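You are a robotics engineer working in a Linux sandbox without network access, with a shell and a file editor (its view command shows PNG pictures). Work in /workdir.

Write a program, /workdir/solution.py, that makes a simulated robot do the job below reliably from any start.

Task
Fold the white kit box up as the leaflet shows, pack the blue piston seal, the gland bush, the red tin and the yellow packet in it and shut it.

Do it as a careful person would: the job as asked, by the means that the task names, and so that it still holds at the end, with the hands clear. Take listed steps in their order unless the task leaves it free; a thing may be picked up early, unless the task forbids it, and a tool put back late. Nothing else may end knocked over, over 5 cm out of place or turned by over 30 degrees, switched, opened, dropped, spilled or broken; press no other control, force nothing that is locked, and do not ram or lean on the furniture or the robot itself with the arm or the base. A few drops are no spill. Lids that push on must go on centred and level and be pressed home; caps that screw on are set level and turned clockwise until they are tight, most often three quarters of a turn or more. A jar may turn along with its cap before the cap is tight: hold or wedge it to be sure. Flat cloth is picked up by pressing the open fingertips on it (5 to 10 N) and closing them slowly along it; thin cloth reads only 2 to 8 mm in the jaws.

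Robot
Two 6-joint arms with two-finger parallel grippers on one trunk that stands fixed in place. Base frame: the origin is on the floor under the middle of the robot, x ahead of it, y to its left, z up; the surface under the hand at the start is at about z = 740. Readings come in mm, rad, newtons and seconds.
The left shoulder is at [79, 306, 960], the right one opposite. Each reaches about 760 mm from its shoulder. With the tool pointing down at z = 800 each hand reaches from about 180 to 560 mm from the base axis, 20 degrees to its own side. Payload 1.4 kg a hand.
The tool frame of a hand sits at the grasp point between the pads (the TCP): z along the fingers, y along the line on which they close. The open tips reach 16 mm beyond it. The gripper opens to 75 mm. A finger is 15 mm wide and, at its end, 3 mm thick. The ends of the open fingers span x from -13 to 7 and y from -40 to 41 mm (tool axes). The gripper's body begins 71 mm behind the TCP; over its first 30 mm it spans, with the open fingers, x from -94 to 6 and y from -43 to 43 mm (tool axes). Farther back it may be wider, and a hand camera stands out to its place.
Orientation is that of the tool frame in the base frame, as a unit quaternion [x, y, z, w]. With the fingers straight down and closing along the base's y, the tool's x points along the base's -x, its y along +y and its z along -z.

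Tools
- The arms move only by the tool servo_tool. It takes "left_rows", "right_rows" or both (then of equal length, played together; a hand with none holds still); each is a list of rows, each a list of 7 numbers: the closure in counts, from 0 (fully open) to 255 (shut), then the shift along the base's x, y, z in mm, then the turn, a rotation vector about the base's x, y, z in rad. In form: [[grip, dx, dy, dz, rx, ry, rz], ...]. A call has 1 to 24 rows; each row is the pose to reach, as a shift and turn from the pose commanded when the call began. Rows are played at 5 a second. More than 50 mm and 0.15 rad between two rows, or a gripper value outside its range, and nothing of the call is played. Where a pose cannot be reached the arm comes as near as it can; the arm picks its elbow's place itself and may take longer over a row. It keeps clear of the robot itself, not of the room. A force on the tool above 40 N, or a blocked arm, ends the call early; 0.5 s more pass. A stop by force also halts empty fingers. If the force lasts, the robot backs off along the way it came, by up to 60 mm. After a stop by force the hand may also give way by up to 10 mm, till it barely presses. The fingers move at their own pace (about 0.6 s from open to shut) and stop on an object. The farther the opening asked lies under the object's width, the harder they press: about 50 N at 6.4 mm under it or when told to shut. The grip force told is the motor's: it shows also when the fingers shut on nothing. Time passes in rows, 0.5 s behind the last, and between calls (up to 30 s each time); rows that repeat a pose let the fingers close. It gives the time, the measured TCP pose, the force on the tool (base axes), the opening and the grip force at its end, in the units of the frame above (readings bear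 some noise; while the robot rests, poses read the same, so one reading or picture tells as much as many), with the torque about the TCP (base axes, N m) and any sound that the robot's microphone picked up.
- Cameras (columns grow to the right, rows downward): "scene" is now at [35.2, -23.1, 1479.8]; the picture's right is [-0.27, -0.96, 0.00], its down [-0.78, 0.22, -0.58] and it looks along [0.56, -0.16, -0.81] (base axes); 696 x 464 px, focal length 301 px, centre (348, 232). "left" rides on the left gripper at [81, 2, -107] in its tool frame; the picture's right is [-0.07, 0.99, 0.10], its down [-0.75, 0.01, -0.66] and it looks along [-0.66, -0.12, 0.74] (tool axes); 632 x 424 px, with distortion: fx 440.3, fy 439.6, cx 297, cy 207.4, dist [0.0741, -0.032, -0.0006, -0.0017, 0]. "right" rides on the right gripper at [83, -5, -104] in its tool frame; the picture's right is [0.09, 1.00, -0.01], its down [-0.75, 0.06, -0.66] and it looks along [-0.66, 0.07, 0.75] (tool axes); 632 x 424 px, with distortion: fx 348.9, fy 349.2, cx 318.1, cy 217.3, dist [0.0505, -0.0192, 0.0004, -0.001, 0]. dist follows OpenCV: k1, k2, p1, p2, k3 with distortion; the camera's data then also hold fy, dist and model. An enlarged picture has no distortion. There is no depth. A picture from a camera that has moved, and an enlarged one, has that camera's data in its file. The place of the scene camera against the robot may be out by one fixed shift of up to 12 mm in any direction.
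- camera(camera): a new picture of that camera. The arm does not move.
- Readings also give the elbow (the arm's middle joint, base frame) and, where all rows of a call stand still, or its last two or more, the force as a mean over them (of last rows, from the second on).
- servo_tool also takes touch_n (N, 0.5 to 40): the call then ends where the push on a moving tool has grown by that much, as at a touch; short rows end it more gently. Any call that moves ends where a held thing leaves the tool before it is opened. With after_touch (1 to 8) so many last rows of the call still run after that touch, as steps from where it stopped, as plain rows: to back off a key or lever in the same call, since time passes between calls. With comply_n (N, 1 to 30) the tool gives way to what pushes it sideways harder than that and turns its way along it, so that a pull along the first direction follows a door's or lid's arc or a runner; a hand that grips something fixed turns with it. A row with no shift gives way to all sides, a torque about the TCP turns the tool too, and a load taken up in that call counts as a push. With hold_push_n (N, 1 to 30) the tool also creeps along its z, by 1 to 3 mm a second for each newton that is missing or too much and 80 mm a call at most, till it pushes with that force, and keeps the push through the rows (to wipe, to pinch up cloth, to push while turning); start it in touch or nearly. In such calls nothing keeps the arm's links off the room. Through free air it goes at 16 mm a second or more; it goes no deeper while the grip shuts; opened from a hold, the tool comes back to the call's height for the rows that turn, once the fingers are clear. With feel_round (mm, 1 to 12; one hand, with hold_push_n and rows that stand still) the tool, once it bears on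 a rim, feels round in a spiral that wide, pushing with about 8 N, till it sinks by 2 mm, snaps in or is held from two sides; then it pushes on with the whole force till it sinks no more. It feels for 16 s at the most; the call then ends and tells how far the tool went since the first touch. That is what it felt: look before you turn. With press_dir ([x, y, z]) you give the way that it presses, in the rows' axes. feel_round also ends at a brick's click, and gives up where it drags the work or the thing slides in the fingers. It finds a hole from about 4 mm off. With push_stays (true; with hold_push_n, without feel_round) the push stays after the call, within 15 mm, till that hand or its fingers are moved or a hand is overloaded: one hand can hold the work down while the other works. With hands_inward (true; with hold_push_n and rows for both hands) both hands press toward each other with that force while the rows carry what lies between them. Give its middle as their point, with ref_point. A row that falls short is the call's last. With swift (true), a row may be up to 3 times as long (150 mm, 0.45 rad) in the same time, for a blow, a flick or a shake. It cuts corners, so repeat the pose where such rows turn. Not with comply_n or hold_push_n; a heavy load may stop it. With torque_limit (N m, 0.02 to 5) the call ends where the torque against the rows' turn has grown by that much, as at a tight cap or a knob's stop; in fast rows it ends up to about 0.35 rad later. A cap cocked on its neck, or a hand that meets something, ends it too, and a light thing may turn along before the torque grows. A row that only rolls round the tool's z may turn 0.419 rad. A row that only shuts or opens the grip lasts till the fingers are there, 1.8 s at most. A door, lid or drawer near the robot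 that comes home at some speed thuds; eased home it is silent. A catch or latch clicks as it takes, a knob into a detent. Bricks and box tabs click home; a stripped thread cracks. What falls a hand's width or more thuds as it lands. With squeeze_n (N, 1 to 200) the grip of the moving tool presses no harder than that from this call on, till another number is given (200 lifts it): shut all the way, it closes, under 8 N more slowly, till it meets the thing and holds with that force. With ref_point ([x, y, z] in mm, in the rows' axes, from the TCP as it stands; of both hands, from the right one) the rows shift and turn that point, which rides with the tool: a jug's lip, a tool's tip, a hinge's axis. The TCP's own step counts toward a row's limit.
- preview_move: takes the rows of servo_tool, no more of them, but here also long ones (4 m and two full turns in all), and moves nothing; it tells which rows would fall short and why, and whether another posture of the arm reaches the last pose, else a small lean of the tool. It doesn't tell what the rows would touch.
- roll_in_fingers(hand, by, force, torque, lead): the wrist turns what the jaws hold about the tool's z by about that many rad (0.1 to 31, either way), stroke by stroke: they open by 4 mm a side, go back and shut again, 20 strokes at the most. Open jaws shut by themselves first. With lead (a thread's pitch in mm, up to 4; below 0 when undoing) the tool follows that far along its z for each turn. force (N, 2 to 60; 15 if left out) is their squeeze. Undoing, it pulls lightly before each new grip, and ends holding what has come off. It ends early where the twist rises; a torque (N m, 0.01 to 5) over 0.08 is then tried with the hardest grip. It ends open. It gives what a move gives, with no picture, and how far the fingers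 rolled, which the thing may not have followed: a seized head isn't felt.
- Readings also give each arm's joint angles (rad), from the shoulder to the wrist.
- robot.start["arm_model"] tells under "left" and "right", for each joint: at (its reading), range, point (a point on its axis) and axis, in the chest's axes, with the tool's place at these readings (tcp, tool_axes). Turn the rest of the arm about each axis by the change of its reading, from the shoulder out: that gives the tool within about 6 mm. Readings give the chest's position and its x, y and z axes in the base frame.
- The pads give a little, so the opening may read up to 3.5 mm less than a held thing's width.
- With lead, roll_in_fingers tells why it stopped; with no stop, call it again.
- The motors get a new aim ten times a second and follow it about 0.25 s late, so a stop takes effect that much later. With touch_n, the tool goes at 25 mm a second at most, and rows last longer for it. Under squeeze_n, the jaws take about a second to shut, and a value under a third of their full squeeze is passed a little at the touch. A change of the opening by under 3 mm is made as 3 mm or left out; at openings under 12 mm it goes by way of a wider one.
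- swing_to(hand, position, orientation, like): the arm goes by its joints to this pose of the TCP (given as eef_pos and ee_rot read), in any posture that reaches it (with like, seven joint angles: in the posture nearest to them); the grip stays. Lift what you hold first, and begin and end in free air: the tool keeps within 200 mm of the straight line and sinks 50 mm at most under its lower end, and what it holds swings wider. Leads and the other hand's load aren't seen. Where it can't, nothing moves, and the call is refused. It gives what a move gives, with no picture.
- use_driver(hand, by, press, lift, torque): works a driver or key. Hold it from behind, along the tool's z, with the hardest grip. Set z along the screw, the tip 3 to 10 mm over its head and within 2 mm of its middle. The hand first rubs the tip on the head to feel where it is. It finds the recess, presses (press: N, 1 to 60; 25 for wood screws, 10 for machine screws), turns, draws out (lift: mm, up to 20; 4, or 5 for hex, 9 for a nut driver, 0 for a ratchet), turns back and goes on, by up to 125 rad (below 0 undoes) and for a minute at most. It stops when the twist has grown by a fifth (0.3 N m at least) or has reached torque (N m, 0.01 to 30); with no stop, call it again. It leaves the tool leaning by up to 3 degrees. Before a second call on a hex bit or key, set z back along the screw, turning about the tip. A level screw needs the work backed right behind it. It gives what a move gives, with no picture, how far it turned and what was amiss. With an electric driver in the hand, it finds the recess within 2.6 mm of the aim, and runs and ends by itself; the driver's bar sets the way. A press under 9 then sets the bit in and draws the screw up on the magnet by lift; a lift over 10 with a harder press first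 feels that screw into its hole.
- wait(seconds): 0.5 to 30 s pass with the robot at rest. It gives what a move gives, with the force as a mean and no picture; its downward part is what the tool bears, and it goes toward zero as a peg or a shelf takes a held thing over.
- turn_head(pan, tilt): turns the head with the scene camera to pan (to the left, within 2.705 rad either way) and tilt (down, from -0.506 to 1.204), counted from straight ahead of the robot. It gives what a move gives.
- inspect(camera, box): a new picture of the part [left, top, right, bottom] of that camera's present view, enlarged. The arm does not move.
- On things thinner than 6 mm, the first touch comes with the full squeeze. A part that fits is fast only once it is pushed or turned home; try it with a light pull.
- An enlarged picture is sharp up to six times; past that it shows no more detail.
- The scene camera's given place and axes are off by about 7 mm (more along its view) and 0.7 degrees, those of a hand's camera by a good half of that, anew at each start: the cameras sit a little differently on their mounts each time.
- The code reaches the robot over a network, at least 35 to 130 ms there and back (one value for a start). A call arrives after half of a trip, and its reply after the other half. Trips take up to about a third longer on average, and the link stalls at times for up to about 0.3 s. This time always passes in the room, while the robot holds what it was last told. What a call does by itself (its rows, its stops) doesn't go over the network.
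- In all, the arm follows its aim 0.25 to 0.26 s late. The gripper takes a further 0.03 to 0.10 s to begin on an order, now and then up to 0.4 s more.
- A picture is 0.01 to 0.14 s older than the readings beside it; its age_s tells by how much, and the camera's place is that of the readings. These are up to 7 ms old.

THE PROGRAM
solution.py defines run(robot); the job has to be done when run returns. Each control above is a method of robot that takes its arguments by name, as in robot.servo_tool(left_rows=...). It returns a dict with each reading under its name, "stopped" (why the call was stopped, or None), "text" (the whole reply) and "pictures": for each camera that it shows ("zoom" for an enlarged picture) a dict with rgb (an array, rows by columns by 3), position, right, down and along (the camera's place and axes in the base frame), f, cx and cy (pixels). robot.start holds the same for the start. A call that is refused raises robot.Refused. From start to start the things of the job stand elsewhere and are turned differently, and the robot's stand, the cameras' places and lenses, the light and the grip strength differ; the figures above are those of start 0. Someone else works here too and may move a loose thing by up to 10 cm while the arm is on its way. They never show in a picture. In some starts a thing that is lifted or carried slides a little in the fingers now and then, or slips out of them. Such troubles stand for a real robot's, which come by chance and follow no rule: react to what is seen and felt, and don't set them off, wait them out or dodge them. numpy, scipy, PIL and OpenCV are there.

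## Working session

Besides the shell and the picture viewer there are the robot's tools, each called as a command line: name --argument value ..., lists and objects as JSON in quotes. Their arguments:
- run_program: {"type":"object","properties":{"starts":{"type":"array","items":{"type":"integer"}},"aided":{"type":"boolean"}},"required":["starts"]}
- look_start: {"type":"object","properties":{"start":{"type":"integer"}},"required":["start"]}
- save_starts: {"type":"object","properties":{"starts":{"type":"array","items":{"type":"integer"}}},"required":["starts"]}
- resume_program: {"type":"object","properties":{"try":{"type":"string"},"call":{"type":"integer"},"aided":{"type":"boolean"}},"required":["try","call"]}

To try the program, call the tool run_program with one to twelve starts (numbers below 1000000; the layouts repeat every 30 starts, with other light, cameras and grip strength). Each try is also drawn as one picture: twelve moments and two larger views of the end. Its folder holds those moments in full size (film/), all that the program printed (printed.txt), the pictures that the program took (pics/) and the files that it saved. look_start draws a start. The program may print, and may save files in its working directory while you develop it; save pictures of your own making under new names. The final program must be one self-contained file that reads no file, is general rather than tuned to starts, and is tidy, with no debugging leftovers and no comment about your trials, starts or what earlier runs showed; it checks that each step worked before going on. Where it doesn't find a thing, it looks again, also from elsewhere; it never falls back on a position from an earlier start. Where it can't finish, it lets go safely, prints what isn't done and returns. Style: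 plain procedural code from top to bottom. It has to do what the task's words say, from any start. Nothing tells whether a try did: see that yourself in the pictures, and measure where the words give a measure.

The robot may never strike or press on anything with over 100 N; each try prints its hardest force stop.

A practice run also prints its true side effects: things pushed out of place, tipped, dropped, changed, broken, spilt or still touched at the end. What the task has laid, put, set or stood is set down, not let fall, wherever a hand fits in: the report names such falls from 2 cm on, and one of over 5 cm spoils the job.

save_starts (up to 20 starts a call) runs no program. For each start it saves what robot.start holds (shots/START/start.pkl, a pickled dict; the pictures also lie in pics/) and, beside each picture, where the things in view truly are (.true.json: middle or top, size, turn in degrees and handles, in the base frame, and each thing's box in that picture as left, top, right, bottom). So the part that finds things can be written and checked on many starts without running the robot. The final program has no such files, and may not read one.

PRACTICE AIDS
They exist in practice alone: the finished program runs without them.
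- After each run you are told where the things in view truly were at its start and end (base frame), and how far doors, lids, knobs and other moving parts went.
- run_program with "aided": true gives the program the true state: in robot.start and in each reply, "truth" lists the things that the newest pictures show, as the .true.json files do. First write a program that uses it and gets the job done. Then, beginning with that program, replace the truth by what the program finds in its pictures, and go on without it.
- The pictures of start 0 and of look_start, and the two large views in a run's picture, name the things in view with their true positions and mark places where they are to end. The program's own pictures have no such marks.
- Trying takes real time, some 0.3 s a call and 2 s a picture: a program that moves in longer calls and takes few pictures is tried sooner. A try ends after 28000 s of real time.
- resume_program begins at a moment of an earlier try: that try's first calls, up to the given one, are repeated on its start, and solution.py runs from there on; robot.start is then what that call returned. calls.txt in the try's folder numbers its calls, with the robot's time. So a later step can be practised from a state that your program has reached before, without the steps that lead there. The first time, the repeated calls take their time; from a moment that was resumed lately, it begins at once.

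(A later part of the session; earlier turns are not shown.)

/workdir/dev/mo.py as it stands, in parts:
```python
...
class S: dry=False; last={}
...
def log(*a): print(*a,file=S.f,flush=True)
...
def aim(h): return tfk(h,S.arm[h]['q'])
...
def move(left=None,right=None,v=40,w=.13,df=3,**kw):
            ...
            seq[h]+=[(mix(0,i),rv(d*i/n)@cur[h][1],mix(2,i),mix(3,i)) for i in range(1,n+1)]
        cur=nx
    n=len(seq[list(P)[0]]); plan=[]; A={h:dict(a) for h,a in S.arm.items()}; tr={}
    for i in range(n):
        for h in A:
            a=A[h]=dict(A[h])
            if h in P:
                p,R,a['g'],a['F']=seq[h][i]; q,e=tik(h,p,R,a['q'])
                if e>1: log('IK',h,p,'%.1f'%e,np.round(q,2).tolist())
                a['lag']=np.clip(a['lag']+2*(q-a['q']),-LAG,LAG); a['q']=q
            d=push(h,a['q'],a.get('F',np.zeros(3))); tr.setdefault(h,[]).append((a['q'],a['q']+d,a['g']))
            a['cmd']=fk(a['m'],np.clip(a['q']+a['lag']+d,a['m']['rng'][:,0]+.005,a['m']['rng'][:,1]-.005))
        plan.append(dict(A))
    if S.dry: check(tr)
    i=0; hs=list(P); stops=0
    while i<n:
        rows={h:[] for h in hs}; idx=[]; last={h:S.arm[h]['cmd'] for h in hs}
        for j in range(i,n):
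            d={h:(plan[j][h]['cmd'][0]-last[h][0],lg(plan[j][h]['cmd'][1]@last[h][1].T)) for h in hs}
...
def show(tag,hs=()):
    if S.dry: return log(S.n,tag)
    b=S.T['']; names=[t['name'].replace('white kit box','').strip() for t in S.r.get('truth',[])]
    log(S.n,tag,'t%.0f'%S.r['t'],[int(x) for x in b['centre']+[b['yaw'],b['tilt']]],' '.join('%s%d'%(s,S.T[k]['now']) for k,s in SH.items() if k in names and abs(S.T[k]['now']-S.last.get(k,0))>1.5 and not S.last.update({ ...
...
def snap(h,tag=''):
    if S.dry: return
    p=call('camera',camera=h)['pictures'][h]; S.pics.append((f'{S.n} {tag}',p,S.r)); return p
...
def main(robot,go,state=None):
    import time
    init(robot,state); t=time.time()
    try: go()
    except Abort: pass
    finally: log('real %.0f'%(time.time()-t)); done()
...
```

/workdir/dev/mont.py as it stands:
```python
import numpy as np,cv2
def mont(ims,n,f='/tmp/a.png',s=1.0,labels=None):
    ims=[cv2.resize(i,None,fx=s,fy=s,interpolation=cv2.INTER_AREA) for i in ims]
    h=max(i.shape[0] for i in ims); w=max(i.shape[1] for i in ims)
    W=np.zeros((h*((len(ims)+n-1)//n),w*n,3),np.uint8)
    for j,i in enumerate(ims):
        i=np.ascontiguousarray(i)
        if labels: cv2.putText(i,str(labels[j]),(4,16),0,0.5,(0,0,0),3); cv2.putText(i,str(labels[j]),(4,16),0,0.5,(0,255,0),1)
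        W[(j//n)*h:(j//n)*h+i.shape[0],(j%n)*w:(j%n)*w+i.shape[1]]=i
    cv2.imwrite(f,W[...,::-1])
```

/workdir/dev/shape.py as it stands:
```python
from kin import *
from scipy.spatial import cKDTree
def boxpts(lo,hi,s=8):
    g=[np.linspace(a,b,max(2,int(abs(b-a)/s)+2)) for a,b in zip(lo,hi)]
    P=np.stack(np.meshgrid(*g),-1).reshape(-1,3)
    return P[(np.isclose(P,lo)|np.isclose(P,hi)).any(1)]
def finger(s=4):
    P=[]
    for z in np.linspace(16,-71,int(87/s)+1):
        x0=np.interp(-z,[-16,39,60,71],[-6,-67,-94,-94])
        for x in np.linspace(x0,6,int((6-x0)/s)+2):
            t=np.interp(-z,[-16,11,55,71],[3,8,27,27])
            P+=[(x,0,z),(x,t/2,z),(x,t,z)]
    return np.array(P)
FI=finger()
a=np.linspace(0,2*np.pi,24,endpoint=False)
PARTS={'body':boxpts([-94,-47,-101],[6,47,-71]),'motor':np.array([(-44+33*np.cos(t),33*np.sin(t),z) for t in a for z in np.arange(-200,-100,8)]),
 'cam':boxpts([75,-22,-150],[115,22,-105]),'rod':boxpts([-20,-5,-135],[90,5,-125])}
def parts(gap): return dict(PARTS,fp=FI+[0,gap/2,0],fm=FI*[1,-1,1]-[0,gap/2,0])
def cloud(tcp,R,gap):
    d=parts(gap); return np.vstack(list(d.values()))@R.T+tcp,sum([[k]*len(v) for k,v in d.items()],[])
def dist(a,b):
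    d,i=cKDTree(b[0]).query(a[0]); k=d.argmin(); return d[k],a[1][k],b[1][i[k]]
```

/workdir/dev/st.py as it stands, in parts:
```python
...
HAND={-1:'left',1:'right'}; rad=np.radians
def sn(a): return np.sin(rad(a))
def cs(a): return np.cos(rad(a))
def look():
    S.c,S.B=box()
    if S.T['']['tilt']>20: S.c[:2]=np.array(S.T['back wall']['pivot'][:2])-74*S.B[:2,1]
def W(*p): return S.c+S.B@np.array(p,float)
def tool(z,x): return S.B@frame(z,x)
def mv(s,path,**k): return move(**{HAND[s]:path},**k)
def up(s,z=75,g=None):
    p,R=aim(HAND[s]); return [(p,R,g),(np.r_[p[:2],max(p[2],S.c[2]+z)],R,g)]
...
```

```bash
cd /workdir/dev; cat st.py
```

```text
from mo import *
import time
HAND={-1:'left',1:'right'}; rad=np.radians
def sn(a): return np.sin(rad(a))
def cs(a): return np.cos(rad(a))
def look():
    S.c,S.B=box()
    if S.T['']['tilt']>20: S.c[:2]=np.array(S.T['back wall']['pivot'][:2])-74*S.B[:2,1]
def W(*p): return S.c+S.B@np.array(p,float)
def tool(z,x): return S.B@frame(z,x)
def mv(s,path,**k): return move(**{HAND[s]:path},**k)
def up(s,z=75,g=None):
    p,R=aim(HAND[s]); return [(p,R,g),(np.r_[p[:2],max(p[2],S.c[2]+z)],R,g)]
def hold(s,x,y,N=20,a=31,b=12,c=25):
    R=tool([-s*sn(a),sn(b),-cs(a)],[s*sn(c),-cs(c),0])
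    mv(s,up(s)+[(W(x,y,75),R,255),(W(x,y,20),R),(W(x,y,10),R),(W(x,y,4),R),(W(x,y,4),R,255,-N*Z)],df=5); look()
def park(s):
    mv(s,up(s)+[(W(s*190,-20,100),tool([0,0,-1],[0,-1,0]))])
def lift(s,hinge,out,L,xs,N=15,Ft=6.5,top=40,tilt=15,down=5,tag=''):
    out=S.B@out; R=frame(-out*sn(tilt)-Z*cs(tilt),S.B@xs); o=-10*R[:,1]*np.sign(R[:,1]@out); g=G(20); H=W(*hinge)
    hp,hR=aim(HAND[-s]); hF=S.arm[HAND[-s]]['F']
    far=np.linalg.norm((aim(HAND[s])[0]-H-out*L)[:2])>40
    P=(up(s)+[(H+out*(L+12)+75*Z+o,R,g)] if far else [])+[(H+out*(L+10)+z*Z+o,R,g) for z in (20,12,6)]
    P+=[(H+out*(L+7)+o,R),(H+out*(L+7)+o,R,g,-3*Z),(H+out*(L+5)+o,R,g,-3*Z)]+[(H+out*L+o,R,g,-k*out-3*Z) for k in (2,4,6,8,8)]+[(H+out*L+o,R,g,-N*out-down*Z)]
    for a in rad(np.r_[0,np.linspace(0,top,int(top/4)+1)]):
        Q=rv(np.cross(out,Z)*a); P.append((H+Q@out*L+o,R,g,Q@(-N*out+Ft*Z*min(1,a/.2))))
    r=move(**{HAND[s]:P,HAND[-s]:[(hp,hR,None,hF-(.4*p[3]*[1,1,0] if len(p)>3 else 0)) for p in P]}); show('lift'+tag,[HAND[s]])
    ok=S.dry or np.linalg.norm(S.r[HAND[s]+'_wrist_force'])>4
    move(**{HAND[s]:[(P[-1][0]+out*8,R),(H+out*(L+20)+(L*sn(top)+8)*Z+o,R,g)],HAND[-s]:(hp,hR,None,hF)},df=6); look(); return ok
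def side(s,F=25):
    for k in range(4):
        if lift(s,[s*86.5,0,0],[s,0,0],44.5,[0,-1,0]): break
    else: raise Abort
    R=tool([-s*sn(30),0,-cs(30)],[0,-1,0])
    mv(s,[(W(s*145,0,30),R,255),(W(s*145,0,12),R),(W(s*140,0,4),R),(W(s*125,0,4),R)]+[(W(s*(86.5+34*cs(t)+5*sn(t)),0,1+34*sn(t)-5*cs(t)),R,None,np.interp(t,[125,150],[4,10])*S.B@[-s*sn(t),0,cs(t)]) for t in np.linspace(25,150,11)]+[(W(s*(86.5+36*cs(t)+5*sn(t)),0,1+36*sn(t)-5*cs(t)),tool([-s*sn(25),0,-cs(25)],[0,-1,0]),None,f*S.B@[-s*sn(t)*.5,0,cs(t)]) for t,f in [(155,16),(170,F),(170,F)]]); show('over',[HAND[s]])
    mv(s,[aim(HAND[s]),(aim(HAND[s])[0]+S.B@[s*30,0,50],R)],v=15,df=8); look(); show('rel')
def ear(s,e):
    P=[]
    for a in np.linspace(-68,172,16):
        l=np.interp(a,[40,130],[.36,0]); r=44 if e>0 else 42
        R=tool([-s*l,sn(20),-cs(20)],[0,-1,0]) if e>0 else tool([-s*l,0,-1],[s*sn(np.interp(a,[-45,40],[50,35])),cs(35),0])
        P.append((W(s*(90-r*sn(a)),e*(71+r*cs(a)),14),R,255,(a>0)*1.5*S.B@[-s*cs(a),-e*sn(a),0]))
    mv(s,up(s)+[(P[0][0]+60*Z,P[0][1],255)])
    mv(s,P,v=20); show('ear',[HAND[s]])
    mv(s,[(P[-2][0],R),(P[-3][0]+60*Z,R)],v=20); show('rel'); look()
def wall(s):
    R=tool([-s*sn(25),0,-cs(25)],[0,-1,0])
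    mv(s,up(s)+[(W(s*135,0,75),R),(W(s*135,0,22),R),(W(s*110,0,25),R),(W(s*90,0,28),R,255,S.B@[-s*2,0,0]),(W(s*90,0,28),R,255,S.B@[-s*2,0,0]),(W(s*110,0,35),R),(W(s*135,0,75),R)],v=25); show('wall')
def stiff(h):
    a=S.arm[h]; p,R,P,A,_=fk(a['m'],a['q'],True); J=np.cross(A,p+R@TIP-P); return np.linalg.inv(J.T@(J/KP[:,None])*1e-3)
def track(s,P,top=8,gain=.5,axes=(1,1,1),tag='',pics=0):
    h=HAND[s]; Fi=np.zeros(3)
    for k,(p,R,g,f) in enumerate(P):
        mv(s,(p+.4*(f+Fi),R,g,f+Fi),v=8); show('%s%d %s'%(tag,k,((f+Fi)@S.B).round().astype(int)),[h])
        if not S.dry:
            Fi=Fi+gain*stiff(h)@S.B@((aim(h)[0]-now(h)[0])@S.B*axes); Fi*=min(1,top/np.linalg.norm(Fi))
        if pics and k%pics==pics-1: snap(h)
def mat(F,T,I,m,o=2):
    a=np.cumsum([F,T,I]); return -74-cs(a)@[45,6.9,m]-o*sn(a[2]),sn(a)@[45,6.9,m]-o*cs(a[2])
def front(s):
    lift(s,[s*48,-74,0],[0,-1,0],96,[s,0,0],N=13,Ft=3.5,top=28); show('rel')
    if not S.dry and sum(S.T[k]['now'] for k in ['front wall','wall top','inner wall'])<12: raise Abort
def carry(s):
    x=s*25; T=lambda t:tool([-s*.4,sn(t),-cs(t)],[s,0,0]); R=T(20)
    g=lambda f,t,d=18:W(x,-74-45*cs(f)-d*sn(t),45*sn(f)+d*cs(t))
    mv(s,[(W(x,-152,70),R,G(60)),(W(x,-152,17),R),(W(x,-140,17),R,G(45)),(g(0,20),R,G(20)),(g(0,20),R,G(8))],v=20); show('near',[HAND[s]])
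    mv(s,[(g(0,20),R,255)]*2); show('grip',list(S.arm))
    mv(s,[(g(f,t),T(t),255,S.B@[0,k*sn(f),k*cs(f)]) for f,t,k in [(20,20,5),(40,17,5),(60,10,5),(88,0,5),(88,0,5)]],v=6); show('carried',[HAND[s]])
    mv(s,[(g(88,0),T(0)),(g(60,0),T(10),G(30)),(g(60,0)+50*Z,T(19),G(30))],v=15); show('rel')
def roll(s,A0,m=33,k0=0,x=45):
    h=HAND[s]
    def at(yz,g,pit,f=(0,0)):
        R=tool([-s*.35,sn(pit),-cs(pit)],[s,0,0]); c=R[:,1]*np.sign(R[:,1]@S.B[:,1])
        return W(s*x,*yz)-c*g/2,R,G(g),S.B@[0,*f]
    F,T,I=A0
    if not k0: mv(s,up(s,110)+[at((mat(F,T,I,m,22)[0],110),0,20)]+[at(mat(F,T,I,m,o),0,20) for o in (22,15,8)],v=20)
    P=[at(mat(*a,m,o),g,pit,f) for a,o,g,pit,f in [((62,T+3,I),6,0,20,(.7,0)),((76,T+5,I),6,0,20,(.7,0)),((84,T+10,I+3),5,0,20,(1,-1)),((90,T+20,I+5),4,15,18,(1,-2)),((90,70,7),3,50,14,(1,-3)),((90,88,10),2,55,10,(0,-5)),((90,100,15),2,55,8,(-1,-6)),((90,103,28),1,45,6,(-2,-7)),((90,100,43),0,30,4,(0,-7))]]
    track(s,P[k0:],top=3,axes=(0,1,1),tag='r',pics=4)
    for g in (22,16,11,6):
        mv(s,[at((-75.4+max(g,9.7),11),max(g,9.7),2,(0,-4))[:2]+(G(g),-4*Z)]*2); show('pinch',[h])
    snap(h)
    mv(s,[at((-60,11),20,2)]*2); show('open',[h])
    mv(s,[at((-45,11),50,2),at((-45,90),50,2)],v=15); show('rel'); snap(h)
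def drag(s,d):
    p,R=aim(HAND[s]); u=unit(d); F=S.arm[HAND[s]]['F']
    mv(s,[(p,R,255,-7*Z),(p,R,255,-7*Z+4*u),(p+d,R,255,-7*Z+4*u),(p+d,R,255,-7*Z),(p+d,R,255,F)],v=8,df=5)
    if S.dry: S.T['']['centre']=list(S.T['']['centre']+d)
    look(); show('drag')
def hinge(p,v):
    M=np.eye(4); M[:3,:3]=rv(rad(v)); p=np.array(p,float); M[:3,3]=p-M[:3,:3]@p; return M
def lidM(B,L=0,w=0,f=0,s=1,t=0):
    return hinge([0,-75,0],[t,0,0])@hinge([0,74,1.4],[B,0,0])@hinge([0,119.1,1.4],[L,0,0])@hinge([s*82,0,1.4],[0,-s*w,0])@hinge([0,257.6,1.4],[f,0,0])
def on(M,s,x,y,lam,g,n=0,F=0,tw=0):
    R=M[:3,:3]@rv(rad([0,-s*tw,0]))@frame([-s*cs(lam),-sn(lam),0],[s*sn(lam),-cs(lam),0])
    return W(*(M@[s*x,y,1.4+n,1])[:3]),S.B@R,G(g),F*S.B@M[:3,2]
def setbox(x):
    if S.dry: S.T['']['centre'][0]=x
    look()
def tilt(s,x=335,t=15):
    R=frame([-s*.35,0,-1],[s,0,0]); g=lambda t,z=0,d=0:(W(*(hinge([0,-75,0],[t,0,0])@[s*45,-70.5,18,1])[:3])+z*Z+d,S.B@rv(rad([t,0,0]))@R)
    mv(s,[g(0)+(G(30),)]); mv(s,[g(0)+(255,)]*6,squeeze_n=20); d=np.r_[x-S.c[0],-S.c[1],0]
    mv(s,[g(t,6),g(t,6,d),g(t,0,d),g(t,0,d)+(255,-3*Z)],v=20); show('tilt',[HAND[s]]); S.c=S.c+d
    if S.dry: S.T['']['centre'][:2]=S.c[:2]
def hold2(s): hold(s,s*32,-15,20,a=30,b=5,c=70)
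def lidup(s):
    M=lidM(-3,t=15); P=[on(M,s,x,195,-10,50,5,tw=20) for x in (150,125,92)]
    mv(s,up(s,110)+[(P[0][0]+60*Z,)+P[0][1:]]+P,v=25); show('under',[HAND[s]]); snap(HAND[s])
    mv(s,on(lidM(0,t=15),s,92,195,-10,20,8,tw=15)); p,R=aim(HAND[-s])
    mv(-s,[(p,R,G(35))]*3+[(p+70*Z,R)],squeeze_n=200); show('free'); c,B=S.c,S.B
    hold2(-s); S.c,S.B=c,B; show('held',[HAND[s]])
    if not S.dry: look()
    mv(s,[on(lidM(b),s,92,195,l,20,8,F,tw) for b,l,F,tw in [(35,-10,2.5,10),(50,0,2.5,5),(70,12,2,0),(92,25,1.5,0),(92,25,1.5,0)]],v=12); show('raised',[HAND[s]])
def both(f,**k): return move(left=f(-1),right=f(1),**k)
def wings(s,top=124):
    mv(s,[on(lidM(62),s,100,195,20,20,5)]+[on(lidM(62),s,100,195,20,0)]*3,v=15); show('grip',[HAND[s]])
    P=[on(lidM(62),-s,x,195,l,50,tw=t) for x,l,t in [(160,5,20),(125,10,15),(100,20,0)]]; mv(-s,up(-s,80)+[(W(-s*170,40,130),P[0][1],G(50))]+P+[on(lidM(62),-s,100,195,20,0)]*3,v=25); show('grip',[HAND[-s]])
    g=lambda k,b,w,gap=0,x=100:on(lidM(b,w=w,s=k),k,x,195,20,gap)
    both(lambda k:[g(k,62-w/8,w) for w in (15,30,45,55)]); show('both',list(S.arm))
    for t in (s,-s):
        both(lambda k:[g(k,55,55+u*(top-55 if k==t else -24)) for u in np.linspace(0,1,6)]); show('twist',list(S.arm)); snap(HAND[-t])
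        both(lambda k:[g(k,55,55+u*(top-55 if k==t else -24)) for u in np.linspace(1,0,6)])
    both(lambda k:[g(k,52,58),g(k,52,58,25),g(k,52,58,25),g(k,52,58,25,150)]); show('rel'); look()
def flap(s,B,top=125):
    P=[on(lidM(B),s,x,278,0,60,tw=25) for x in (140,100,45)]; mv(s,[(W(s*160,100,190),P[0][1],G(60))]+P,v=25); show('at',[HAND[s]])
    mv(s,[on(lidM(b),s,x,278,l,24,8,F,tw) for b,x,l,F,tw in [(60,45,10,.5,18),(75,42,25,.8,8),(88,40,40,.8,0),(90,38,48,.8,0)]],v=15)
    mv(s,[on(lidM(90),s,38,277,48,0)]*3); show('grip',[HAND[s]]); snap(HAND[s])
    mv(s,[on(lidM(90-42*k,f=top*k),s,38,277,48,0) for k in np.linspace(0,1,9)]); show('twist',[HAND[s]]); snap(HAND[s])
    mv(s,[on(lidM(50,f=f),s,38,y,48,g) for f,y,g in [(100,277,0),(75,277,0),(75,277,25),(75,277,25),(75,325,25)]]); show('rel')
def lay(s,B):
    R=tool([-s*sn(28),sn(16),-cs(28)],[0,-1,0]); g=lambda b,n=2:(W(*(lidM(b)@[s*20,180,1.4+n,1])[:3]),R,255)
    mv(s,up(s,150)+[(W(s*100,60,170),R,255),g(B,70),g(B,25)]+[g(b) for b in np.linspace(B+3,0,5)]+[g(0)+(-15*Z,)],v=15,df=5); show('laid',[HAND[s]]); log(S.T.get('back wall'))
def unlay(s,B):
    p,R=aim(HAND[s]); g=lambda b,n=2:(W(*(lidM(b)@[s*20,180,1.4+n,1])[:3]),R,255)
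    mv(s,[g(b) for b in np.linspace(0,B+3,5)]+[g(B,70),(W(s*160,100,170),R)],v=15,df=5); show('unlaid'); look()
def sweep(s,r=27):
    R=tool([-s*sn(32),sn(12),-cs(32)],[0,-1,0]); y=195
    mv(s,up(s,150)+[(W(s*160,y-40,150),R,255),(W(s*145,y,30),R),(W(s*140,y,12),R),(W(s*125,y,8),R)]+[(W(s*(82+r*cs(t)+5*sn(t)),y,1+r*sn(t)-5*cs(t)),R,None,np.interp(t,[50,85,150,175],[0,5.5,6,8])*S.B@[-s*sn(t-15),0,cs(t-15)]) for t in np.linspace(40,175,12)]); show('over',[HAND[s]])
    mv(s,[aim(HAND[s]),(aim(HAND[s])[0]+S.B@[s*30,0,50],R),(W(s*170,y-40,150),R)],v=15,df=8); show('rel')
def right(s,B):
    R=tool([-s*sn(20),0,-cs(20)],[s*sn(30),-cs(30),0]); g=lambda t,z=4:(W(*(hinge([0,74,0],[-t,0,0])@[s*20,15,z,1])[:3]),R,255)
    mv(s,up(s,150)+[(g(B)[0]+110*Z,R,255),g(B,20)],v=25); mv(s,[g(t) for t in np.linspace(B,0,5)]+[g(0)+(-8*Z,)],v=6); show('down',[HAND[s]])
    if S.dry: S.T['']['tilt']=0; S.T['']['centre'][0]-=13
    look()
def close(s,B,f0=63):
    def at(b,l,f,pit,F,o=4,y=277):
        return W(*(lidM(b,l,f=f)@[s*15,y,-o,1])[:3]),tool([-s*.8,sn(pit),-cs(pit)],[s,0,0]),255,S.B@[0,*F]
    mv(s,up(s,190)+[at(B,0,f0,20,(0,0),25,330),at(B,0,f0,17,(0,0),18),at(B,0,f0,10,(0,0),8)],v=25); show('behind',[HAND[s]]); snap(HAND[s])
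    for a in [(55,0,f0,5,(-.5,-.3)),(75,0,f0,0,(-.8,-.8)),(90,3,f0+3,0,(-1,-2)),(92,16,f0+10,0,(-2,-4)),(92,32,f0+5,5,(-1,-2.5)),(91,48,f0+3,10,(0,-2))]:
        mv(s,at(*a),v=12); show('carry %s'%(a[:3],),[HAND[s]])
    snap(HAND[s]); look(); Rb=tool([s*sn(30),-.1,-cs(30)],[-s,0,0])
    mv(-s,up(-s,150)+[(W(-s*160,115,150),Rb,255),(W(-s*60,115,90),Rb,255),(W(-s*15,100,60),Rb),(W(-s*15,95,25),Rb),(W(-s*15,81,25),Rb)],v=25); show('stop',[HAND[-s]])
    p=aim(HAND[-s])[0]
    for l,f,F in [(60,80,(3.5,-3)),(66,105,(7.5,-3.5)),(73,105,(7.5,-2.5)),(80,103,(7.5,-2))]:
        move(**{HAND[s]:at(90,l,f,16,F),HAND[-s]:(p,Rb,255,S.B@[0,-F[0],0])},v=6); show('tuck %d'%l,list(S.arm))
    snap(HAND[s])
    move(**{HAND[s]:[at(80,80,90,16,(0,-1))[:0]+at(90,80,90,16,(0,-1)),at(90,72,70,16,(0,0),12)],HAND[-s]:(p,Rb,255)},v=6); show('let go'); snap(HAND[s])
    R=aim(HAND[s])[1]; mv(-s,[(W(-s*25,100,40),Rb),(W(-s*160,115,150),Rb)])
    mv(s,[(W(s*20,-70,100),R,255),(W(s*10,-40,90),R),(W(0,-42,62),R),(W(0,-42,48),R,255,-6*Z),(W(0,-42,48),R,255,-18*Z)]+[(W(0,-42,48),R,255,-18*Z)],v=15); show('press',[HAND[s]])
    mv(s,up(s,130)); show('up'); wait(10); show('later'); snap(HAND[s])
```

```bash
cd /workdir; cat solution.py; echo -----; cat runs/052_start16/log.txt; echo ----; cat runs/051_start16/log.txt; echo ---; cat runs/046_start16/solution.py; echo ---; cat dev/dry.py dev/v.py
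```

```text
import sys; sys.path.insert(0,'/workdir/dev')
from st import *
def run(robot): main(robot,go,('051_start16',127))
def Bk(): return 34 if S.dry else S.T['back wall']['now']
def go():
    look(); sweep(1); mv(-1,up(-1,170)); right(-1,Bk()); drag(-1,np.array([25.,0,0])); close(-1,Bk())
-----
128 over t323 [338, 3, 776, -94, 33] L88 R88 RF89 LB88 RB88 I99 B33 LW89 RW63 Fl62 | r err [-16.9   0.7  -9.6] F [-5.1 -3.3  8.8] g0.0
129 rel t326 [338, 3, 776, -94, 33] T79
132 down t335 [325, 4, 735, -94, 0] F89 B35 | l err [-2.5  1.8 -1.8] F [ 1.8 -0.3 10. ] g0.0
133 drag t337 [353, 1, 735, -95, 0] 
IK left [585.5  -4.3 859.9] 4.1 [0.42, 1.35, 0.16, 1.24, 1.01, -1.21]
135 behind t344 [352, 1, 735, -94, 0]  | l err [-1.7 -0.5  2.1] F [-2.9  1.   1.4] g0.0
IK left [573.1  -2.2 866.6] 4.1 [0.43, 1.4, 0.02, 1.34, 1.0, -1.2]
IK left [564.2  -1.6 874.4] 38.0 [0.43, 1.44, 0.02, 1.44, 1.0, -1.19]
IK left [555.3  -1.  882.1] 328.2 [0.44, 2.06, 0.02, 1.55, 0.99, -1.2]
IK left [546.4  -0.5 889.9] 335.5 [0.44, 2.06, 0.02, 1.55, 0.99, -1.2]
IK left [537.5   0.1 897.7] 342.9 [0.44, 2.06, 0.02, 1.55, 0.98, -1.2]
IK left [528.6   0.7 905.5] 350.3 [0.45, 2.06, 0.02, 1.55, 0.98, -1.19]
STOP 137 stopped in row 11 (left hand): the force on the tool passed its limit at 47 N (the readings are from after the stop); the commanded pose is now the measured one
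137 carry (55, 0, 63) t347 [244, -50, 776, -73, 34] Fl71 | l err [121.4 -53.4 182. ] F [0. 1. 5.] g0.0
IK left [362.9  84.  566.2] 11.0 [0.44, 2.06, 0.02, 1.55, 0.98, -1.2]
IK left [366.   81.6 577.2] 22.0 [0.44, 2.06, 0.02, 1.55, 0.98, -1.2]
IK left [369.   79.3 588.2] 33.0 [0.44, 2.06, 0.02, 1.55, 0.98, -1.2]
IK left [372.1  76.9 599.2] 44.0 [0.44, 2.06, 0.02, 1.55, 0.98, -1.2]
IK left [375.2  74.5 610.3] 55.0 [0.44, 2.06, 0.02, 1.55, 0.98, -1.2]
IK left [378.3  72.2 621.3] 66.0 [0.45, 2.06, 0.02, 1.55, 0.98, -1.19]
IK left [381.4  69.8 632.3] 77.0 [0.45, 2.06, 0.02, 1.55, 0.98, -1.19]
IK left [384.5  67.5 643.3] 88.0 [0.45, 2.06, 0.02, 1.55, 0.97, -1.19]
IK left [387.5  65.1 654.3] 99.0 [0.45, 2.06, 0.02, 1.55, 0.97, -1.19]
IK left [390.6  62.8 665.3] 109.9 [0.45, 2.06, 0.02, 1.55, 0.97, -1.19]
IK left [393.7  60.4 676.4] 120.9 [0.45, 2.06, 0.02, 1.55, 0.97, -1.19]
IK left [396.8  58.1 687.4] 131.9 [0.45, 2.06, 0.02, 1.55, 0.97, -1.19]
IK left [399.9  55.7 698.4] 142.8 [0.46, 2.06, 0.02, 1.55, 0.97, -1.18]
IK left [402.9  53.4 709.4] 153.8 [0.46, 2.06, 0.02, 1.55, 0.97, -1.18]
IK left [406.   51.  720.4] 164.7 [0.46, 2.06, 0.02, 1.55, 0.97, -1.18]
IK left [409.1  48.7 731.4] 175.7 [0.46, 2.06, 0.02, 1.55, 0.96, -1.18]
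IK left [412.2  46.3 742.5] 186.6 [0.46, 2.06, 0.02, 1.55, 0.96, -1.18]
IK left [415.3  43.9 753.5] 197.6 [0.46, 2.06, 0.02, 1.55, 0.96, -1.17]
IK left [418.4  41.6 764.5] 208.5 [0.46, 2.06, 0.02, 1.55, 0.96, -1.17]
IK left [421.4  39.2 775.5] 219.4 [0.46, 2.06, 0.02, 1.55, 0.96, -1.17]
IK left [424.5  36.9 786.5] 230.4 [0.47, 2.06, 0.02, 1.55, 0.96, -1.17]
IK left [427.6  34.5 797.5] 241.3 [0.47, 2.06, 0.02, 1.55, 0.96, -1.17]
IK left [430.7  32.2 808.6] 252.2 [0.47, 2.06, 0.02, 1.55, 0.96, -1.17]
IK left [433.8  29.8 819.6] 263.1 [0.47, 2.06, 0.02, 1.55, 0.96, -1.16]
IK left [436.9  27.5 830.6] 274.1 [0.47, 2.06, 0.02, 1.55, 0.96, -1.16]
IK left [439.9  25.1 841.6] 285.0 [0.47, 2.06, 0.02, 1.55, 0.96, -1.16]
IK left [443.   22.8 852.6] 295.9 [0.47, 2.06, 0.02, 1.55, 0.96, -1.16]
IK left [446.1  20.4 863.6] 306.8 [0.48, 2.06, 0.02, 1.55, 0.96, -1.16]
IK left [449.2  18.1 874.7] 317.7 [0.48, 2.06, 0.02, 1.55, 0.96, -1.15]
IK left [452.3  15.7 885.7] 328.6 [0.48, 2.06, 0.02, 1.55, 0.96, -1.15]
IK left [455.4  13.4 896.7] 339.5 [0.48, 2.06, 0.02, 1.55, 0.96, -1.15]
IK left [458.4  11.  907.7] 350.4 [0.48, 2.06, 0.02, 1.55, 0.96, -1.15]
IK left [461.5   8.6 918.7] 361.3 [0.48, 2.06, 0.02, 1.55, 0.96, -1.15]
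IK left [464.6   6.3 929.7] 372.2 [0.48, 2.06, 0.02, 1.55, 0.96, -1.14]
STOP 138 stopped in row 6 (left hand): the force on the tool passed its limit at 48 N (the readings are from after the stop); the commanded pose is now the measured one
NOTE 138 left hand out of reach, approached as far as the arm can: row 5 (row 5: the arm can't take that pose from this posture; short by 7.0 mm and 0.017 rad)
real 42
calls 138
----
120 laid t295 [338, 3, 776, -94, 33] L88 R88 LB88 RB88 T79 I99 B33 LW56 RW56 Fl62 | r err [-5.5 -3.8 -5.9] F [ 0.5  2.  11.9] g0.0
{'name': 'white kit box back wall', 'centre': [423.0, -3.0, 735.0], 'moves': 'turns', 'axis': [-0.06, -1.0, 0.0], 'pivot': [400.0, -1.0, 735.0], 'now': 33.3, 'shut_open': [90.0, 0.0]}
121 over t300 [338, 3, 776, -94, 33] LW172 | l err [-2.6  3.4 -4.3] F [0.  1.4 8. ] g0.0
122 rel t303 [338, 3, 776, -94, 33] LW89
125 unlaid t310 [338, 3, 776, -94, 33] RF89 F89
127 laid t318 [338, 3, 776, -94, 33]  | l err [-2.7  1.3 -3.1] F [ 0.6  1.5 15.7] g0.0
{'name': 'white kit box back wall', 'centre': [423.0, -2.0, 735.0], 'moves': 'turns', 'axis': [-0.06, -1.0, 0.0], 'pivot': [400.0, -1.0, 735.0], 'now': 33.2, 'shut_open': [90.0, 0.0]}
128 over t323 [338, 3, 776, -94, 33] RW76 | r err [ -6.8 -23.9 -11.7] F [-1.6 -5.8  9.8] g0.0
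129 rel t326 [339, 3, 776, -94, 33] RW63
132 unlaid t333 [338, 3, 776, -94, 33] 
real 62
calls 133
---
import sys; sys.path.insert(0,'/workdir/dev')
from st import *
def run(robot): main(robot,go,('042_start16',75))
def A(): log([S.T[k]['now'] for k in ['front wall','wall top','inner wall']],S.r['left_gripper_force'])
def go():
    look(); s=1; R=tool([-s*sn(22),sn(5),-cs(22)],[s*sn(5),-cs(5),0]); p,Q=aim('left')
    mv(s,up(s)+[(W(60,-69,70),R),(W(60,-69,52),R),(W(60,-69,47),R,255,-24*Z)],v=20,df=6); show('above',['right']); A()
    for q,d in [(9,10),(13,14),(18,20)]:
        mv(-1,[(p,Q,255,-d*Z)]*6,squeeze_n=q); show('tight',['left']); A()
    snap('left')
    for q in (9,5):
        mv(-1,[(p,Q,255,-6*Z)]*4,squeeze_n=q); show('ease',['left']); A()
    mv(-1,[(p,Q,G(40))]*2); show('open'); A()
    mv(s,up(s,100),df=6); show('up'); snap('left')
---
import sys,os,pickle,json; sys.path[:0]=['/workdir/dev','/workdir']
import mo,solution
os.makedirs('/tmp/dry',exist_ok=True); os.chdir('/tmp/dry'); mo.S.dry=True
s=pickle.load(open('/workdir/shots/16/start.pkl','rb'))
solution.run(mo.Fake(s)); print(open('log.txt').read().replace('\n',' ; ').replace(';   CLOSE','\nCLOSE').replace("'",''))
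import sys,glob,pickle; sys.path.insert(0,'/workdir/dev')
from mont import *
a=sys.argv[1:]
d=sorted(glob.glob('/workdir/runs/*'),key=lambda s:int(s.split('/')[-1].split('_')[0]))[-1] if not a or a[0]=='-' else glob.glob('/workdir/runs/%03d_*'%int(a[0]))[0]
print(d)
if len(a)<4: print(open(d+'/log.txt').read())
P=pickle.load(open(d+'/pics.pkl','rb'))
if len(a)>3: P=[p for p in P if any(t in p[0] for t in a[3].split(','))]
import os; os.system('rm -f /tmp/a.png')
if P: mont([p[1]['rgb'] for p in P],int(a[1]) if len(a)>1 else 3,s=float(a[2]) if len(a)>2 else .6,labels=[p[0] for p in P])
```

```bash
cd /workdir/dev; cat bx.py vis0.py; echo ----; cat col.py; echo; cat /tmp/t3.py 2>/dev/null | head -80
```

```text
from kin import *
def both(h): return h+[(-x,y) for x,y in h[::-1]]
# name: parent, point on the hinge, axis, outline
PAN={'base':(None,None,None,both([(86.5,-74),(86.5,74)])),
 'F':('base',(0,-74),(-1,0),both([(87.4,-119),(87.4,-79),(86,-74)])),
 'T':('F',(0,-119),(-1,0),both([(83.1,-125.9),(83.1,-119)])),
 'I':('T',(0,-125.9),(-1,0),both([(29.7,-167.5),(32,-170.5),(62.6,-170.5),(64.6,-167.5),(80.3,-167.5),(83.1,-125.9)])),
 'B':('base',(0,74),(1,0),both([(86,74),(86,119.1)])),
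 'Lid':('B',(0,119.1),(1,0),both([(82.1,119.1),(82.1,256.4),(76.8,257.6)])),
 'Fl':('Lid',(0,257.6),(1,0),both([(76.8,257.6),(65.2,293.1)]))}
for s,n in (-1,'L'),(1,'R'):
    m=lambda P:[(s*x,y) for x,y in P][::s]
    PAN[n]=('base',(s*86.5,0),(0,-s),m([(86.5,-70.8),(130.6,-70.8),(130.6,70.8),(86.5,70.8)]))
    PAN[n+'F']=(n,(0,-70.8),(-1,0),m([(89.2,-70.8),(89.2,-128.3),(118.8,-128.3),(128.7,-108.3),(128.7,-70.8)]))
    PAN[n+'B']=(n,(0,70.8),(1,0),m([(128.7,70.8),(128.7,103),(118.8,123),(89.2,123),(89.2,70.8)]))
    PAN[n+'W']=('Lid',(s*82.1,0),(0,-s),m([(82.1,125),(88.9,126.8),(97.6,132.6),(108.6,146.8),(118.3,165.5),(118.3,235.7),(82.1,249.6)]))
def frames(A):
    F={'base':(np.eye(3),np.zeros(3))}
    for k,(par,p,ax,_) in PAN.items():
        if par:
            Q=rod([*ax,0],np.radians(A.get(k,0))); p=np.array([*p,0.]); R,t=F[par]; F[k]=(R@Q,t+R@(p-Q@p))
    return F
def fill(poly,s=4):
    import cv2
    P=np.array(poly,'f4'); g=np.stack(np.meshgrid(*[np.arange(a,b,s) for a,b in zip(P.min(0),P.max(0))]),-1).reshape(-1,2)
    g=[p for p in g if cv2.pointPolygonTest(P,(float(p[0]),float(p[1])),False)>0]+[p for a,b in zip(P,np.roll(P,1,0)) for p in np.linspace(a,b,int(np.linalg.norm(a-b)/2)+2)]
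    return np.c_[g,np.zeros(len(g))]
FILL={}
def boxcloud(A,skip=()):
    if not FILL: FILL.update({k:fill(v[3]) for k,v in PAN.items()})
    F=frames(A); o=[(k,FILL[k]@F[k][0].T+F[k][1]) for k in PAN if k not in skip]
    return np.vstack([v for k,v in o]),np.concatenate([[1.4]*len(v) for k,v in o]),np.array(sum([[k]*len(v) for k,v in o],[]))
from kin import *
import cv2
from scipy.ndimage import map_coordinates,gaussian_filter
from scipy.optimize import least_squares
def camR(p): return np.c_[p['right'],p['down'],p['along']]
def proj(p,C,R,P):
    D=(P-C)@R; z=np.maximum(D[:,2],1); x=D[:,0]/z; y=D[:,1]/z
    if 'dist' in p:
        k1,k2,p1,p2,_=p['dist']; r=np.minimum(x*x+y*y,2); s=1+k1*r+k2*r*r
        x,y=x*s+2*p1*x*y+p2*(r+2*x*x),y*s+p1*(r+2*y*y)+2*p2*x*y
    return np.c_[p['cx']+p['f']*x,p['cy']+p.get('fy',p['f'])*y]
px=[(24,447),(33,447),(34,352),(25,345),(26,250),(36,244),(37,195),(168,188),(190,188),(190,176),(312,177),(331,181),(339,180),(339,171),(160,168),(161,76),(222,46),(341,47),(341,42),(783,47),(783,53),(884,55),(945,87),(943,179),(783,177),(783,186),(932,189),(932,201),(950,201),(957,178),(975,155),(1020,120),(1077,90),(1297,93),(1336,205),(1359,206),(1360,223),(1473,261),(1470,464)][1:]
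px=np.array(px,float); a=0.0118
H=np.c_[-(px[:,1]-453-(px[:,0]-556)*a)/3.1,(px[:,0]-556+(px[:,1]-453)*a)/3.12]; H[0,0]=H[-1,0]=0
def samples(H,step=3,m=1.5):
    I=[];T=[];S=[]
    for i in range(len(H)-1):
        L=np.linalg.norm(H[i+1]-H[i])
        if L<2.5: continue
        n=max(1,int(L/step))
        for t in (m+(L-2*m)*(np.arange(n)+.5)/n)/L:
            for s in (1,-1): I.append(i);T.append(t);S.append(s)
    return np.array(I),np.array(T),np.array(S)
def pts(H,I,T,S):
    P=H[I]*(1-T[:,None])+H[I+1]*T[:,None]; D=H[I+1]-H[I]; D/=np.linalg.norm(D,axis=1)[:,None]
    N=np.c_[D[:,1]*S,-D[:,0],0*S]; D=np.c_[D[:,0]*S,D[:,1],0*S]
    return np.c_[P[:,0]*S,P[:,1],0*S+1.4],D,N
def measure(p,g,C,R,P,D,N,w):
    u=proj(p,C,R,P); t=proj(p,C,R,P+D*.5)-u; t/=np.linalg.norm(t,axis=1)[:,None]+1e-9
    n=np.c_[t[:,1],-t[:,0]]; n*=np.sign(((proj(p,C,R,P+N*.5)-u)*n).sum(1))[:,None]
    s=np.arange(-w-2,w+2.01,.5); U=u[:,None]+s[None,:,None]*n[:,None]
    v=map_coordinates(g,[U[...,1],U[...,0]],order=1,mode='nearest')
    d=v[:,:-2]-v[:,2:]; d=d*(1-.5*(s[1:-1]/(w+2))**2); k=np.clip(d.argmax(1),1,d.shape[1]-2); j=np.arange(len(k))
    a,b,c=d[j,k-1],d[j,k],d[j,k+1]; o=s[k+1]+.5*np.clip(.5*(a-c)/(a-2*b+c-1e-9),-1,1)
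    hh,ww=g.shape; white=np.percentile(g,97)
    ok=(u[:,0]>4)&(u[:,0]<ww-5)&(u[:,1]>4)&(u[:,1]<hh-5)&(b>0.04*white)&(v[j,np.maximum(k-4,0)]>.6*white)&(v[j,np.minimum(k+14,len(s)-1)]>.0*white)&(((P-C)@R)[:,2]>30)
    return u+o[:,None]*n,n,ok
def fitcam(p,C,R,H,ws=(40,25,12,6,3,3)):
    g=gaussian_filter(p['rgb'].min(2).astype(float),.8)
    dark=cv2.dilate(cv2.morphologyEx((p['rgb'].max(2)<.42*np.percentile(g,97)).astype('u1'),cv2.MORPH_OPEN,np.ones((11,11))),np.ones((13,13)))
    I,T,S=samples(H); P,D,N=pts(H,I,T,S)
    for w in ws:
        m,n,ok=measure(p,g,C,R,P,D,N,w)
        ok&=map_coordinates(dark,[m[:,1],m[:,0]],order=0,mode='nearest')==0
        f=lambda x:np.r_[((proj(p,C+x[:3],rv(x[3:]/200)@R,P[ok])-m[ok])*n[ok]).sum(1),x*.02*w]
        r=least_squares(f,np.zeros(6),loss='cauchy',f_scale=w/5); C=C+r.x[:3]; R=rv(r.x[3:]/200)@R
    e=r.fun[:-6]; J=r.jac[:-6]
    return C,R,dict(I=I[ok],T=T[ok],S=S[ok],m=m[ok],n=n[ok],e=e,cov=np.linalg.inv(J.T@J+1e-4*np.eye(6)))
----
from shape import *
import shape
PA={k:v[::3] for k,v in PARTS.items()}; F0=FI[::4]
def armcloud(m,q,gap):
    p,R,P,A,F=fk(m,q,True); d=dict(PA,fp=F0+[0,gap/2,0],fm=F0*[1,-1,1]-[0,gap/2,0]); out=[(k,v@R.T+p,0) for k,v in d.items()]
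    w1=F[3][0]@(m['tcp']+m['R']@[-44,0,-240])+F[3][1]; w2=p+R@[-44,0,-166]; z=unit(w2-w1); x=np.cross(A[3],z)
    out+=[('fore',np.linspace(P[2],w1,8),38),('w1',[w1+15*z],53),('w5',[w1-60*x+77*z],38),('w6',[w2+57*R[:,2]],44)]
    return np.vstack([o[1] for o in out]),np.concatenate([[o[2]]*len(o[1]) for o in out]),np.array(sum([[o[0]]*len(o[1]) for o in out],[]))
def adist(a,b):
    best=(1e9,)
    for r in np.unique(b[1]):
        j=np.where(b[1]==r)[0]; d,i=cKDTree(b[0][j]).query(a[0]); d=d-r-a[1]; k=d.argmin(); best=min(best,(round(d[k]),str(a[2][k]),str(b[2][j[i[k]]])))
    return best
def sub(a,ks):
    j=np.isin(a[2],ks); return a[0][j],a[1][j],a[2][j]
def body(a):
    P=a[0]; d=np.hypot(np.maximum(P[:,0]-145,0),np.maximum(P[:,2]-870,0))
    d=np.minimum(d,np.hypot(np.maximum(np.hypot(P[:,0]-79,abs(P[:,1])-306)-70,0),np.maximum(P[:,2]-990,0)))-a[1]; d[a[2]=='fore']=999
    return round(d.min()),str(a[2][d.argmin()])

import sys,pickle,json,glob; sys.path.insert(0,'/workdir/dev')
from vis0 import *
np.set_printoptions(precision=2,suppress=True,linewidth=200)
V,H=pickle.load(open('/tmp/V2.pkl','rb'))
L=pickle.load(open('/workdir/runs/005_start16/log.pkl','rb')); s=L[0][1]; L=[l for l in L if l[0]=='cal']
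Rb=rv([0,0,np.radians(-92.2)]); cb=np.array([361.2,7.2,735.2])
for h in ['right','left']:
    m=model(s,h); D=[]
    for l,(p,C,R,o) in zip(L,V):
        if l[1]!=h: continue
        q=joints(l[2],h); pt,Rt=fk(m,q); D.append((q,(p['position']-pt)@Rt,Rt.T@camR(p),C,R,np.linalg.cholesky(np.linalg.inv(o['cov']*.3+np.eye(6)*.2**2)).T))
    cm=np.mean([d[1] for d in D],0); Rm=Rot.from_matrix([d[2] for d in D]).mean().as_matrix(); print(cm,np.std([d[1] for d in D],0))
    def res(x,raw=False):
        out=[]
        for q,_,_,C,R,W in D:
            pt,Rt,P,A,F=fk(m,q,True)
            com=[(P[1]+P[2])/2,(P[2]+P[3])/2,P[4],pt+Rt@[-40,0,-110]]; ms=[1.2,.9,.8,.7]; first=[1,2,3,5]
            tau=np.array([sum(ms[k]*np.cross(com[k]-P[i],[0,0,-9.8e-3])@A[i] for k in range(4) if first[k]>=i) for i in range(6)])
            pt,Rt=fk(m,q+np.radians(x[:6]+x[12:18]*tau+x[21:27]*(q-m['at'])))
            Cc=(pt+Rt@(cm+x[6:9])-cb-x[18:21])@Rb; Rc=Rb.T@Rt@rv(np.radians(x[9:12]))@Rm
            e=np.r_[Cc-C,200*lg(Rc@R.T)]
            if raw:
                dr=Rb@e[3:]/200; out.append(np.r_[Rb@e[:3]+np.cross(dr,-Rt@cm),np.degrees(dr),pt-fk(m,q)[0]])
            else: out.append(W@e)
        return np.array(out)
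    for name,sig in [('off',[3]*6+[4]*3+[.5]*3+[1e-3]*6+[.5]*3+[1e-3]*6),('grav',[3]*6+[4]*3+[.5]*3+[1]*6+[.5]*3+[1e-3]*6),('grav+shift',[3]*6+[4]*3+[.5]*3+[1]*6+[10]*3+[1e-3]*6),('all',[3]*6+[4]*3+[.5]*3+[1]*6+[10]*3+[2]*6)]:
        r=least_squares(lambda x:np.r_[res(x*sig).ravel(),x],np.zeros(27),loss='soft_l1',f_scale=2); x=r.x*sig
        print(h,name,'%.0f'%r.cost,x[:6],x[6:12],x[12:18],x[18:21],x[21:],'\n   rms',res(x,True).std(0),res(x,True).mean(0)[6:])
```

```bash
cd /workdir; python3 - <<'E'
s=open('dev/mo.py').read()
s=s.replace("""                if e>1: log('IK',h,p,'%.1f'%e,np.round(q,2).tolist())
""","""                if e>1: log('IK',h,p,'%.1f'%e,np.round(q,2).tolist())
                if e>4: raise Abort
""")
open('dev/mo.py','w').write(s)
E
cat > solution.py <<'E'
import sys; sys.path.insert(0,'/workdir/dev')
from st import *
def run(robot): main(robot,go,('051_start16',127))
def go():
    look(); s=1; r=27; log(S.c,S.T['right lid wing'])
    R=tool([-s*sn(32),sn(22),-cs(32)],[0,-1,0]); y=200
    mv(s,up(s,150)+[(W(s*160,y-40,150),R,255),(W(s*145,y,30),R),(W(s*140,y,16),R),(W(s*125,y,14),R)]); show('out',['right']); log(S.arm['right']['q'].round(2).tolist())
    for t in np.linspace(40,175,8):
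        mv(s,(W(s*(82+r*cs(t)+5*sn(t)),y,1+r*sn(t)-5*cs(t)),R,None,np.interp(t,[50,85,150,175],[0,5.5,6,8])*S.B@[-s*sn(t-15),0,cs(t-15)])); show('t%d'%t,['right'])
        if 55<t<120: snap('right')
    mv(s,[aim(HAND[s]),(aim(HAND[s])[0]+S.B@[s*30,0,50],R),(W(s*170,y-40,150),R)],v=15,df=8); show('rel')
E
python3 dev/dry.py | grep -o 'CLOSE[^;]*; [^;]*\|IK[^;]*'
```

```text
(no output)
```

resume_program --try "051_start16" --call 127 --aided true

```text
start 16: the program ran to its end; ended at 330 s after 14 calls; force stops 0; side effects: sk box lid is still touched; picture: runs/053_start16/film.png
truly, at the start (base frame, mm): white kit box middle [361.0, 7.0, 735.0], turned -92.0 degrees; blue piston seal middle [283.0, 229.0, 742.0], turned 62.0 degrees; white kit box inside top [363.0, 7.0, 737.0], turned -92.0 degrees; gland bush middle [517.0, 226.0, 742.0], turned -103.0 degrees; red tin middle [344.0, -291.0, 743.0], turned -123.0 degrees; yellow packet middle [295.0, -184.0, 743.0], turned -99.0 degrees; white kit box left front ear middle [266.0, 120.0, 735.0], turned to -0.0 degrees (shut 90.0, open 0.0); white kit box right side middle [357.0, -102.0, 735.0], turned to 0.0 degrees (shut 90.0, open 0.0); white kit box left side middle [365.0, 116.0, 735.0], turned to 0.0 degrees (shut 90.0, open 0.0); white kit box right front ear middle [257.0, -98.0, 735.0], turned to -0.0 degrees (shut 90.0, open 0.0); white kit box front wall middle [264.0, 11.0, 735.0], turned to -0.0 degrees (shut 90.0, open 0.0); white kit box wall top middle [238.0, 12.0, 735.0], turned to -0.0 degrees (shut 90.0, open 0.0); white kit box right back ear middle [453.0, -106.0, 735.0], turned to 0.0 degrees (shut 90.0, open 0.0); white kit box inner wall middle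 [213.0, 13.0, 735.0], turned to 0.0 degrees (shut 90.0, open 0.0); white kit box left back ear middle [461.0, 112.0, 735.0], turned to 0.0 degrees (shut 90.0, open 0.0); white kit box back wall middle [458.0, 3.0, 735.0], turned to -0.0 degrees (shut 90.0, open 0.0)
truly, at the end (base frame, mm): white kit box middle [338.0, 3.0, 776.0], turned -94.0 degrees; blue piston seal middle [283.0, 229.0, 742.0], turned 62.0 degrees; gland bush middle [517.0, 226.0, 742.0], turned -103.0 degrees; red tin middle [344.0, -291.0, 743.0], turned -123.0 degrees; yellow packet middle [295.0, -184.0, 743.0], turned -99.0 degrees; white kit box lid middle [514.0, -8.0, 735.0], turned to 0.0 degrees (shut 90.0, open 0.0); white kit box left lid wing middle [522.0, 74.0, 752.0], turned to 89.0 degrees (shut 90.0, open 0.0); white kit box lid flap middle [591.0, -13.0, 751.0], turned to 62.9 degrees (shut 90.0, open 0.0); white kit box back wall middle [423.0, -2.0, 735.0], turned to 33.2 degrees (shut 90.0, open 0.0); white kit box left back ear middle [414.0, 60.0, 756.0], turned to 88.8 degrees (shut 90.0, open 0.0); white kit box right lid wing middle [511.0, -98.0, 750.0], turned to 63.0 degrees (shut 90.0, open 0.0); white kit box right back ear middle [407.0, -63.0, 756.0], turned to 88.8 degrees (shut 90.0, open 0.0); white kit box left side middle [356.0, 89.0, 795.0], turned to 88.7 degrees (shut 90.0, open 0.0); white kit box right side middle [345.0, -85.0, 795.0], turned to 88.7 degrees (shut 90.0, open 0.0); white kit box wall top middle [304.0, 5.0, 853.0], turned to 79.7 degrees (shut 90.0, open 0.0); white kit box front wall middle [289.0, 6.0, 835.0], turned to 89.4 degrees (shut 90.0, open 0.0)
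truly, parts that move: white kit box left front ear turns from 90 (shut) to 0 (open) degrees: -0 at the start, -0 to -0 on the way, -0 at the end; white kit box right side turns from 90 (shut) to 0 (open) degrees: 0 at the start, 0 to 88.7 on the way, 88.7 at the end; white kit box left side turns from 90 (shut) to 0 (open) degrees: 0 at the start, 0 to 88.7 on the way, 88.7 at the end; white kit box right front ear turns from 90 (shut) to 0 (open) degrees: -0 at the start, -0 to -0 on the way, -0 at the end; white kit box front wall turns from 90 (shut) to 0 (open) degrees: -0 at the start, -0 to 89.4 on the way, 89.4 at the end; white kit box wall top turns from 90 (shut) to 0 (open) degrees: -0 at the start, -0 to 79.7 on the way, 79.7 at the end; white kit box right back ear turns from 90 (shut) to 0 (open) degrees: 0 at the start, 0 to 88.8 on the way, 88.8 at the end; white kit box inner wall turns from 90 (shut) to 0 (open) degrees: 0 at the start, 0 to 0 on the way, 0 at the end
```

```bash
cd /workdir; python3 dev/v.py - 2 .7
```

```text
/workdir/runs/053_start16
[326.2   4.2 734. ] {'name': 'white kit box right lid wing', 'centre': [511.0, -100.0, 749.0], 'handles': [[521.0, -107.0, 759.0]], 'moves': 'turns', 'axis': [-1.0, 0.06, 0.0], 'pivot': [509.0, -90.0, 735.0], 'now': 56.5, 'shut_open': [90.0, 0.0]}
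128 out t320 [338, 3, 776, -94, 33] L88 R88 LB88 RB88 F89 T79 B33 LW89 RW56 Fl62 | r err [ 1.6 -2.3 -0.5] F [-2.1 -0.9  0.5] g0.0
[0.16, 0.78, 1.79, 0.01, 1.16, 0.47]
129 t40 t321 [338, 3, 776, -94, 33]  | r err [-2.1 -3.3 -3.5] F [-3.8 -1.   1.4] g0.0
130 t59 t322 [338, 3, 776, -94, 33]  | r err [0.4 1.5 0.1] F [-0.7 -1.6 -1. ] g0.0
132 t78 t323 [338, 3, 776, -94, 33] RW85 | r err [1.8 8.6 5.6] F [-0.9 -2.7 -2.5] g0.0
134 t97 t324 [338, 3, 776, -94, 33] RW103 | r err [ 0.4 10.2  5.9] F [-0.7 -3.2  0. ] g0.0
136 t117 t325 [338, 3, 776, -94, 33] RW65 | r err [-3.7 23.2  8.3] F [-3.  -1.2  1.2] g0.0
138 t136 t325 [338, 3, 776, -94, 33] RW63 | r err [-11.7  17.1  -4.6] F [-2.4 -1.3  0.1] g0.0
139 t155 t326 [338, 3, 776, -94, 33]  | r err [-17.7   9.6 -13.9] F [-1.2 -0.6  1. ] g0.0
140 t175 t327 [338, 3, 776, -94, 33]  | r err [-18.2   5.   -8.3] F [-4.5 -2.4  8.1] g0.0
141 rel t330 [338, 3, 776, -94, 33] 
real 22
calls 141
```

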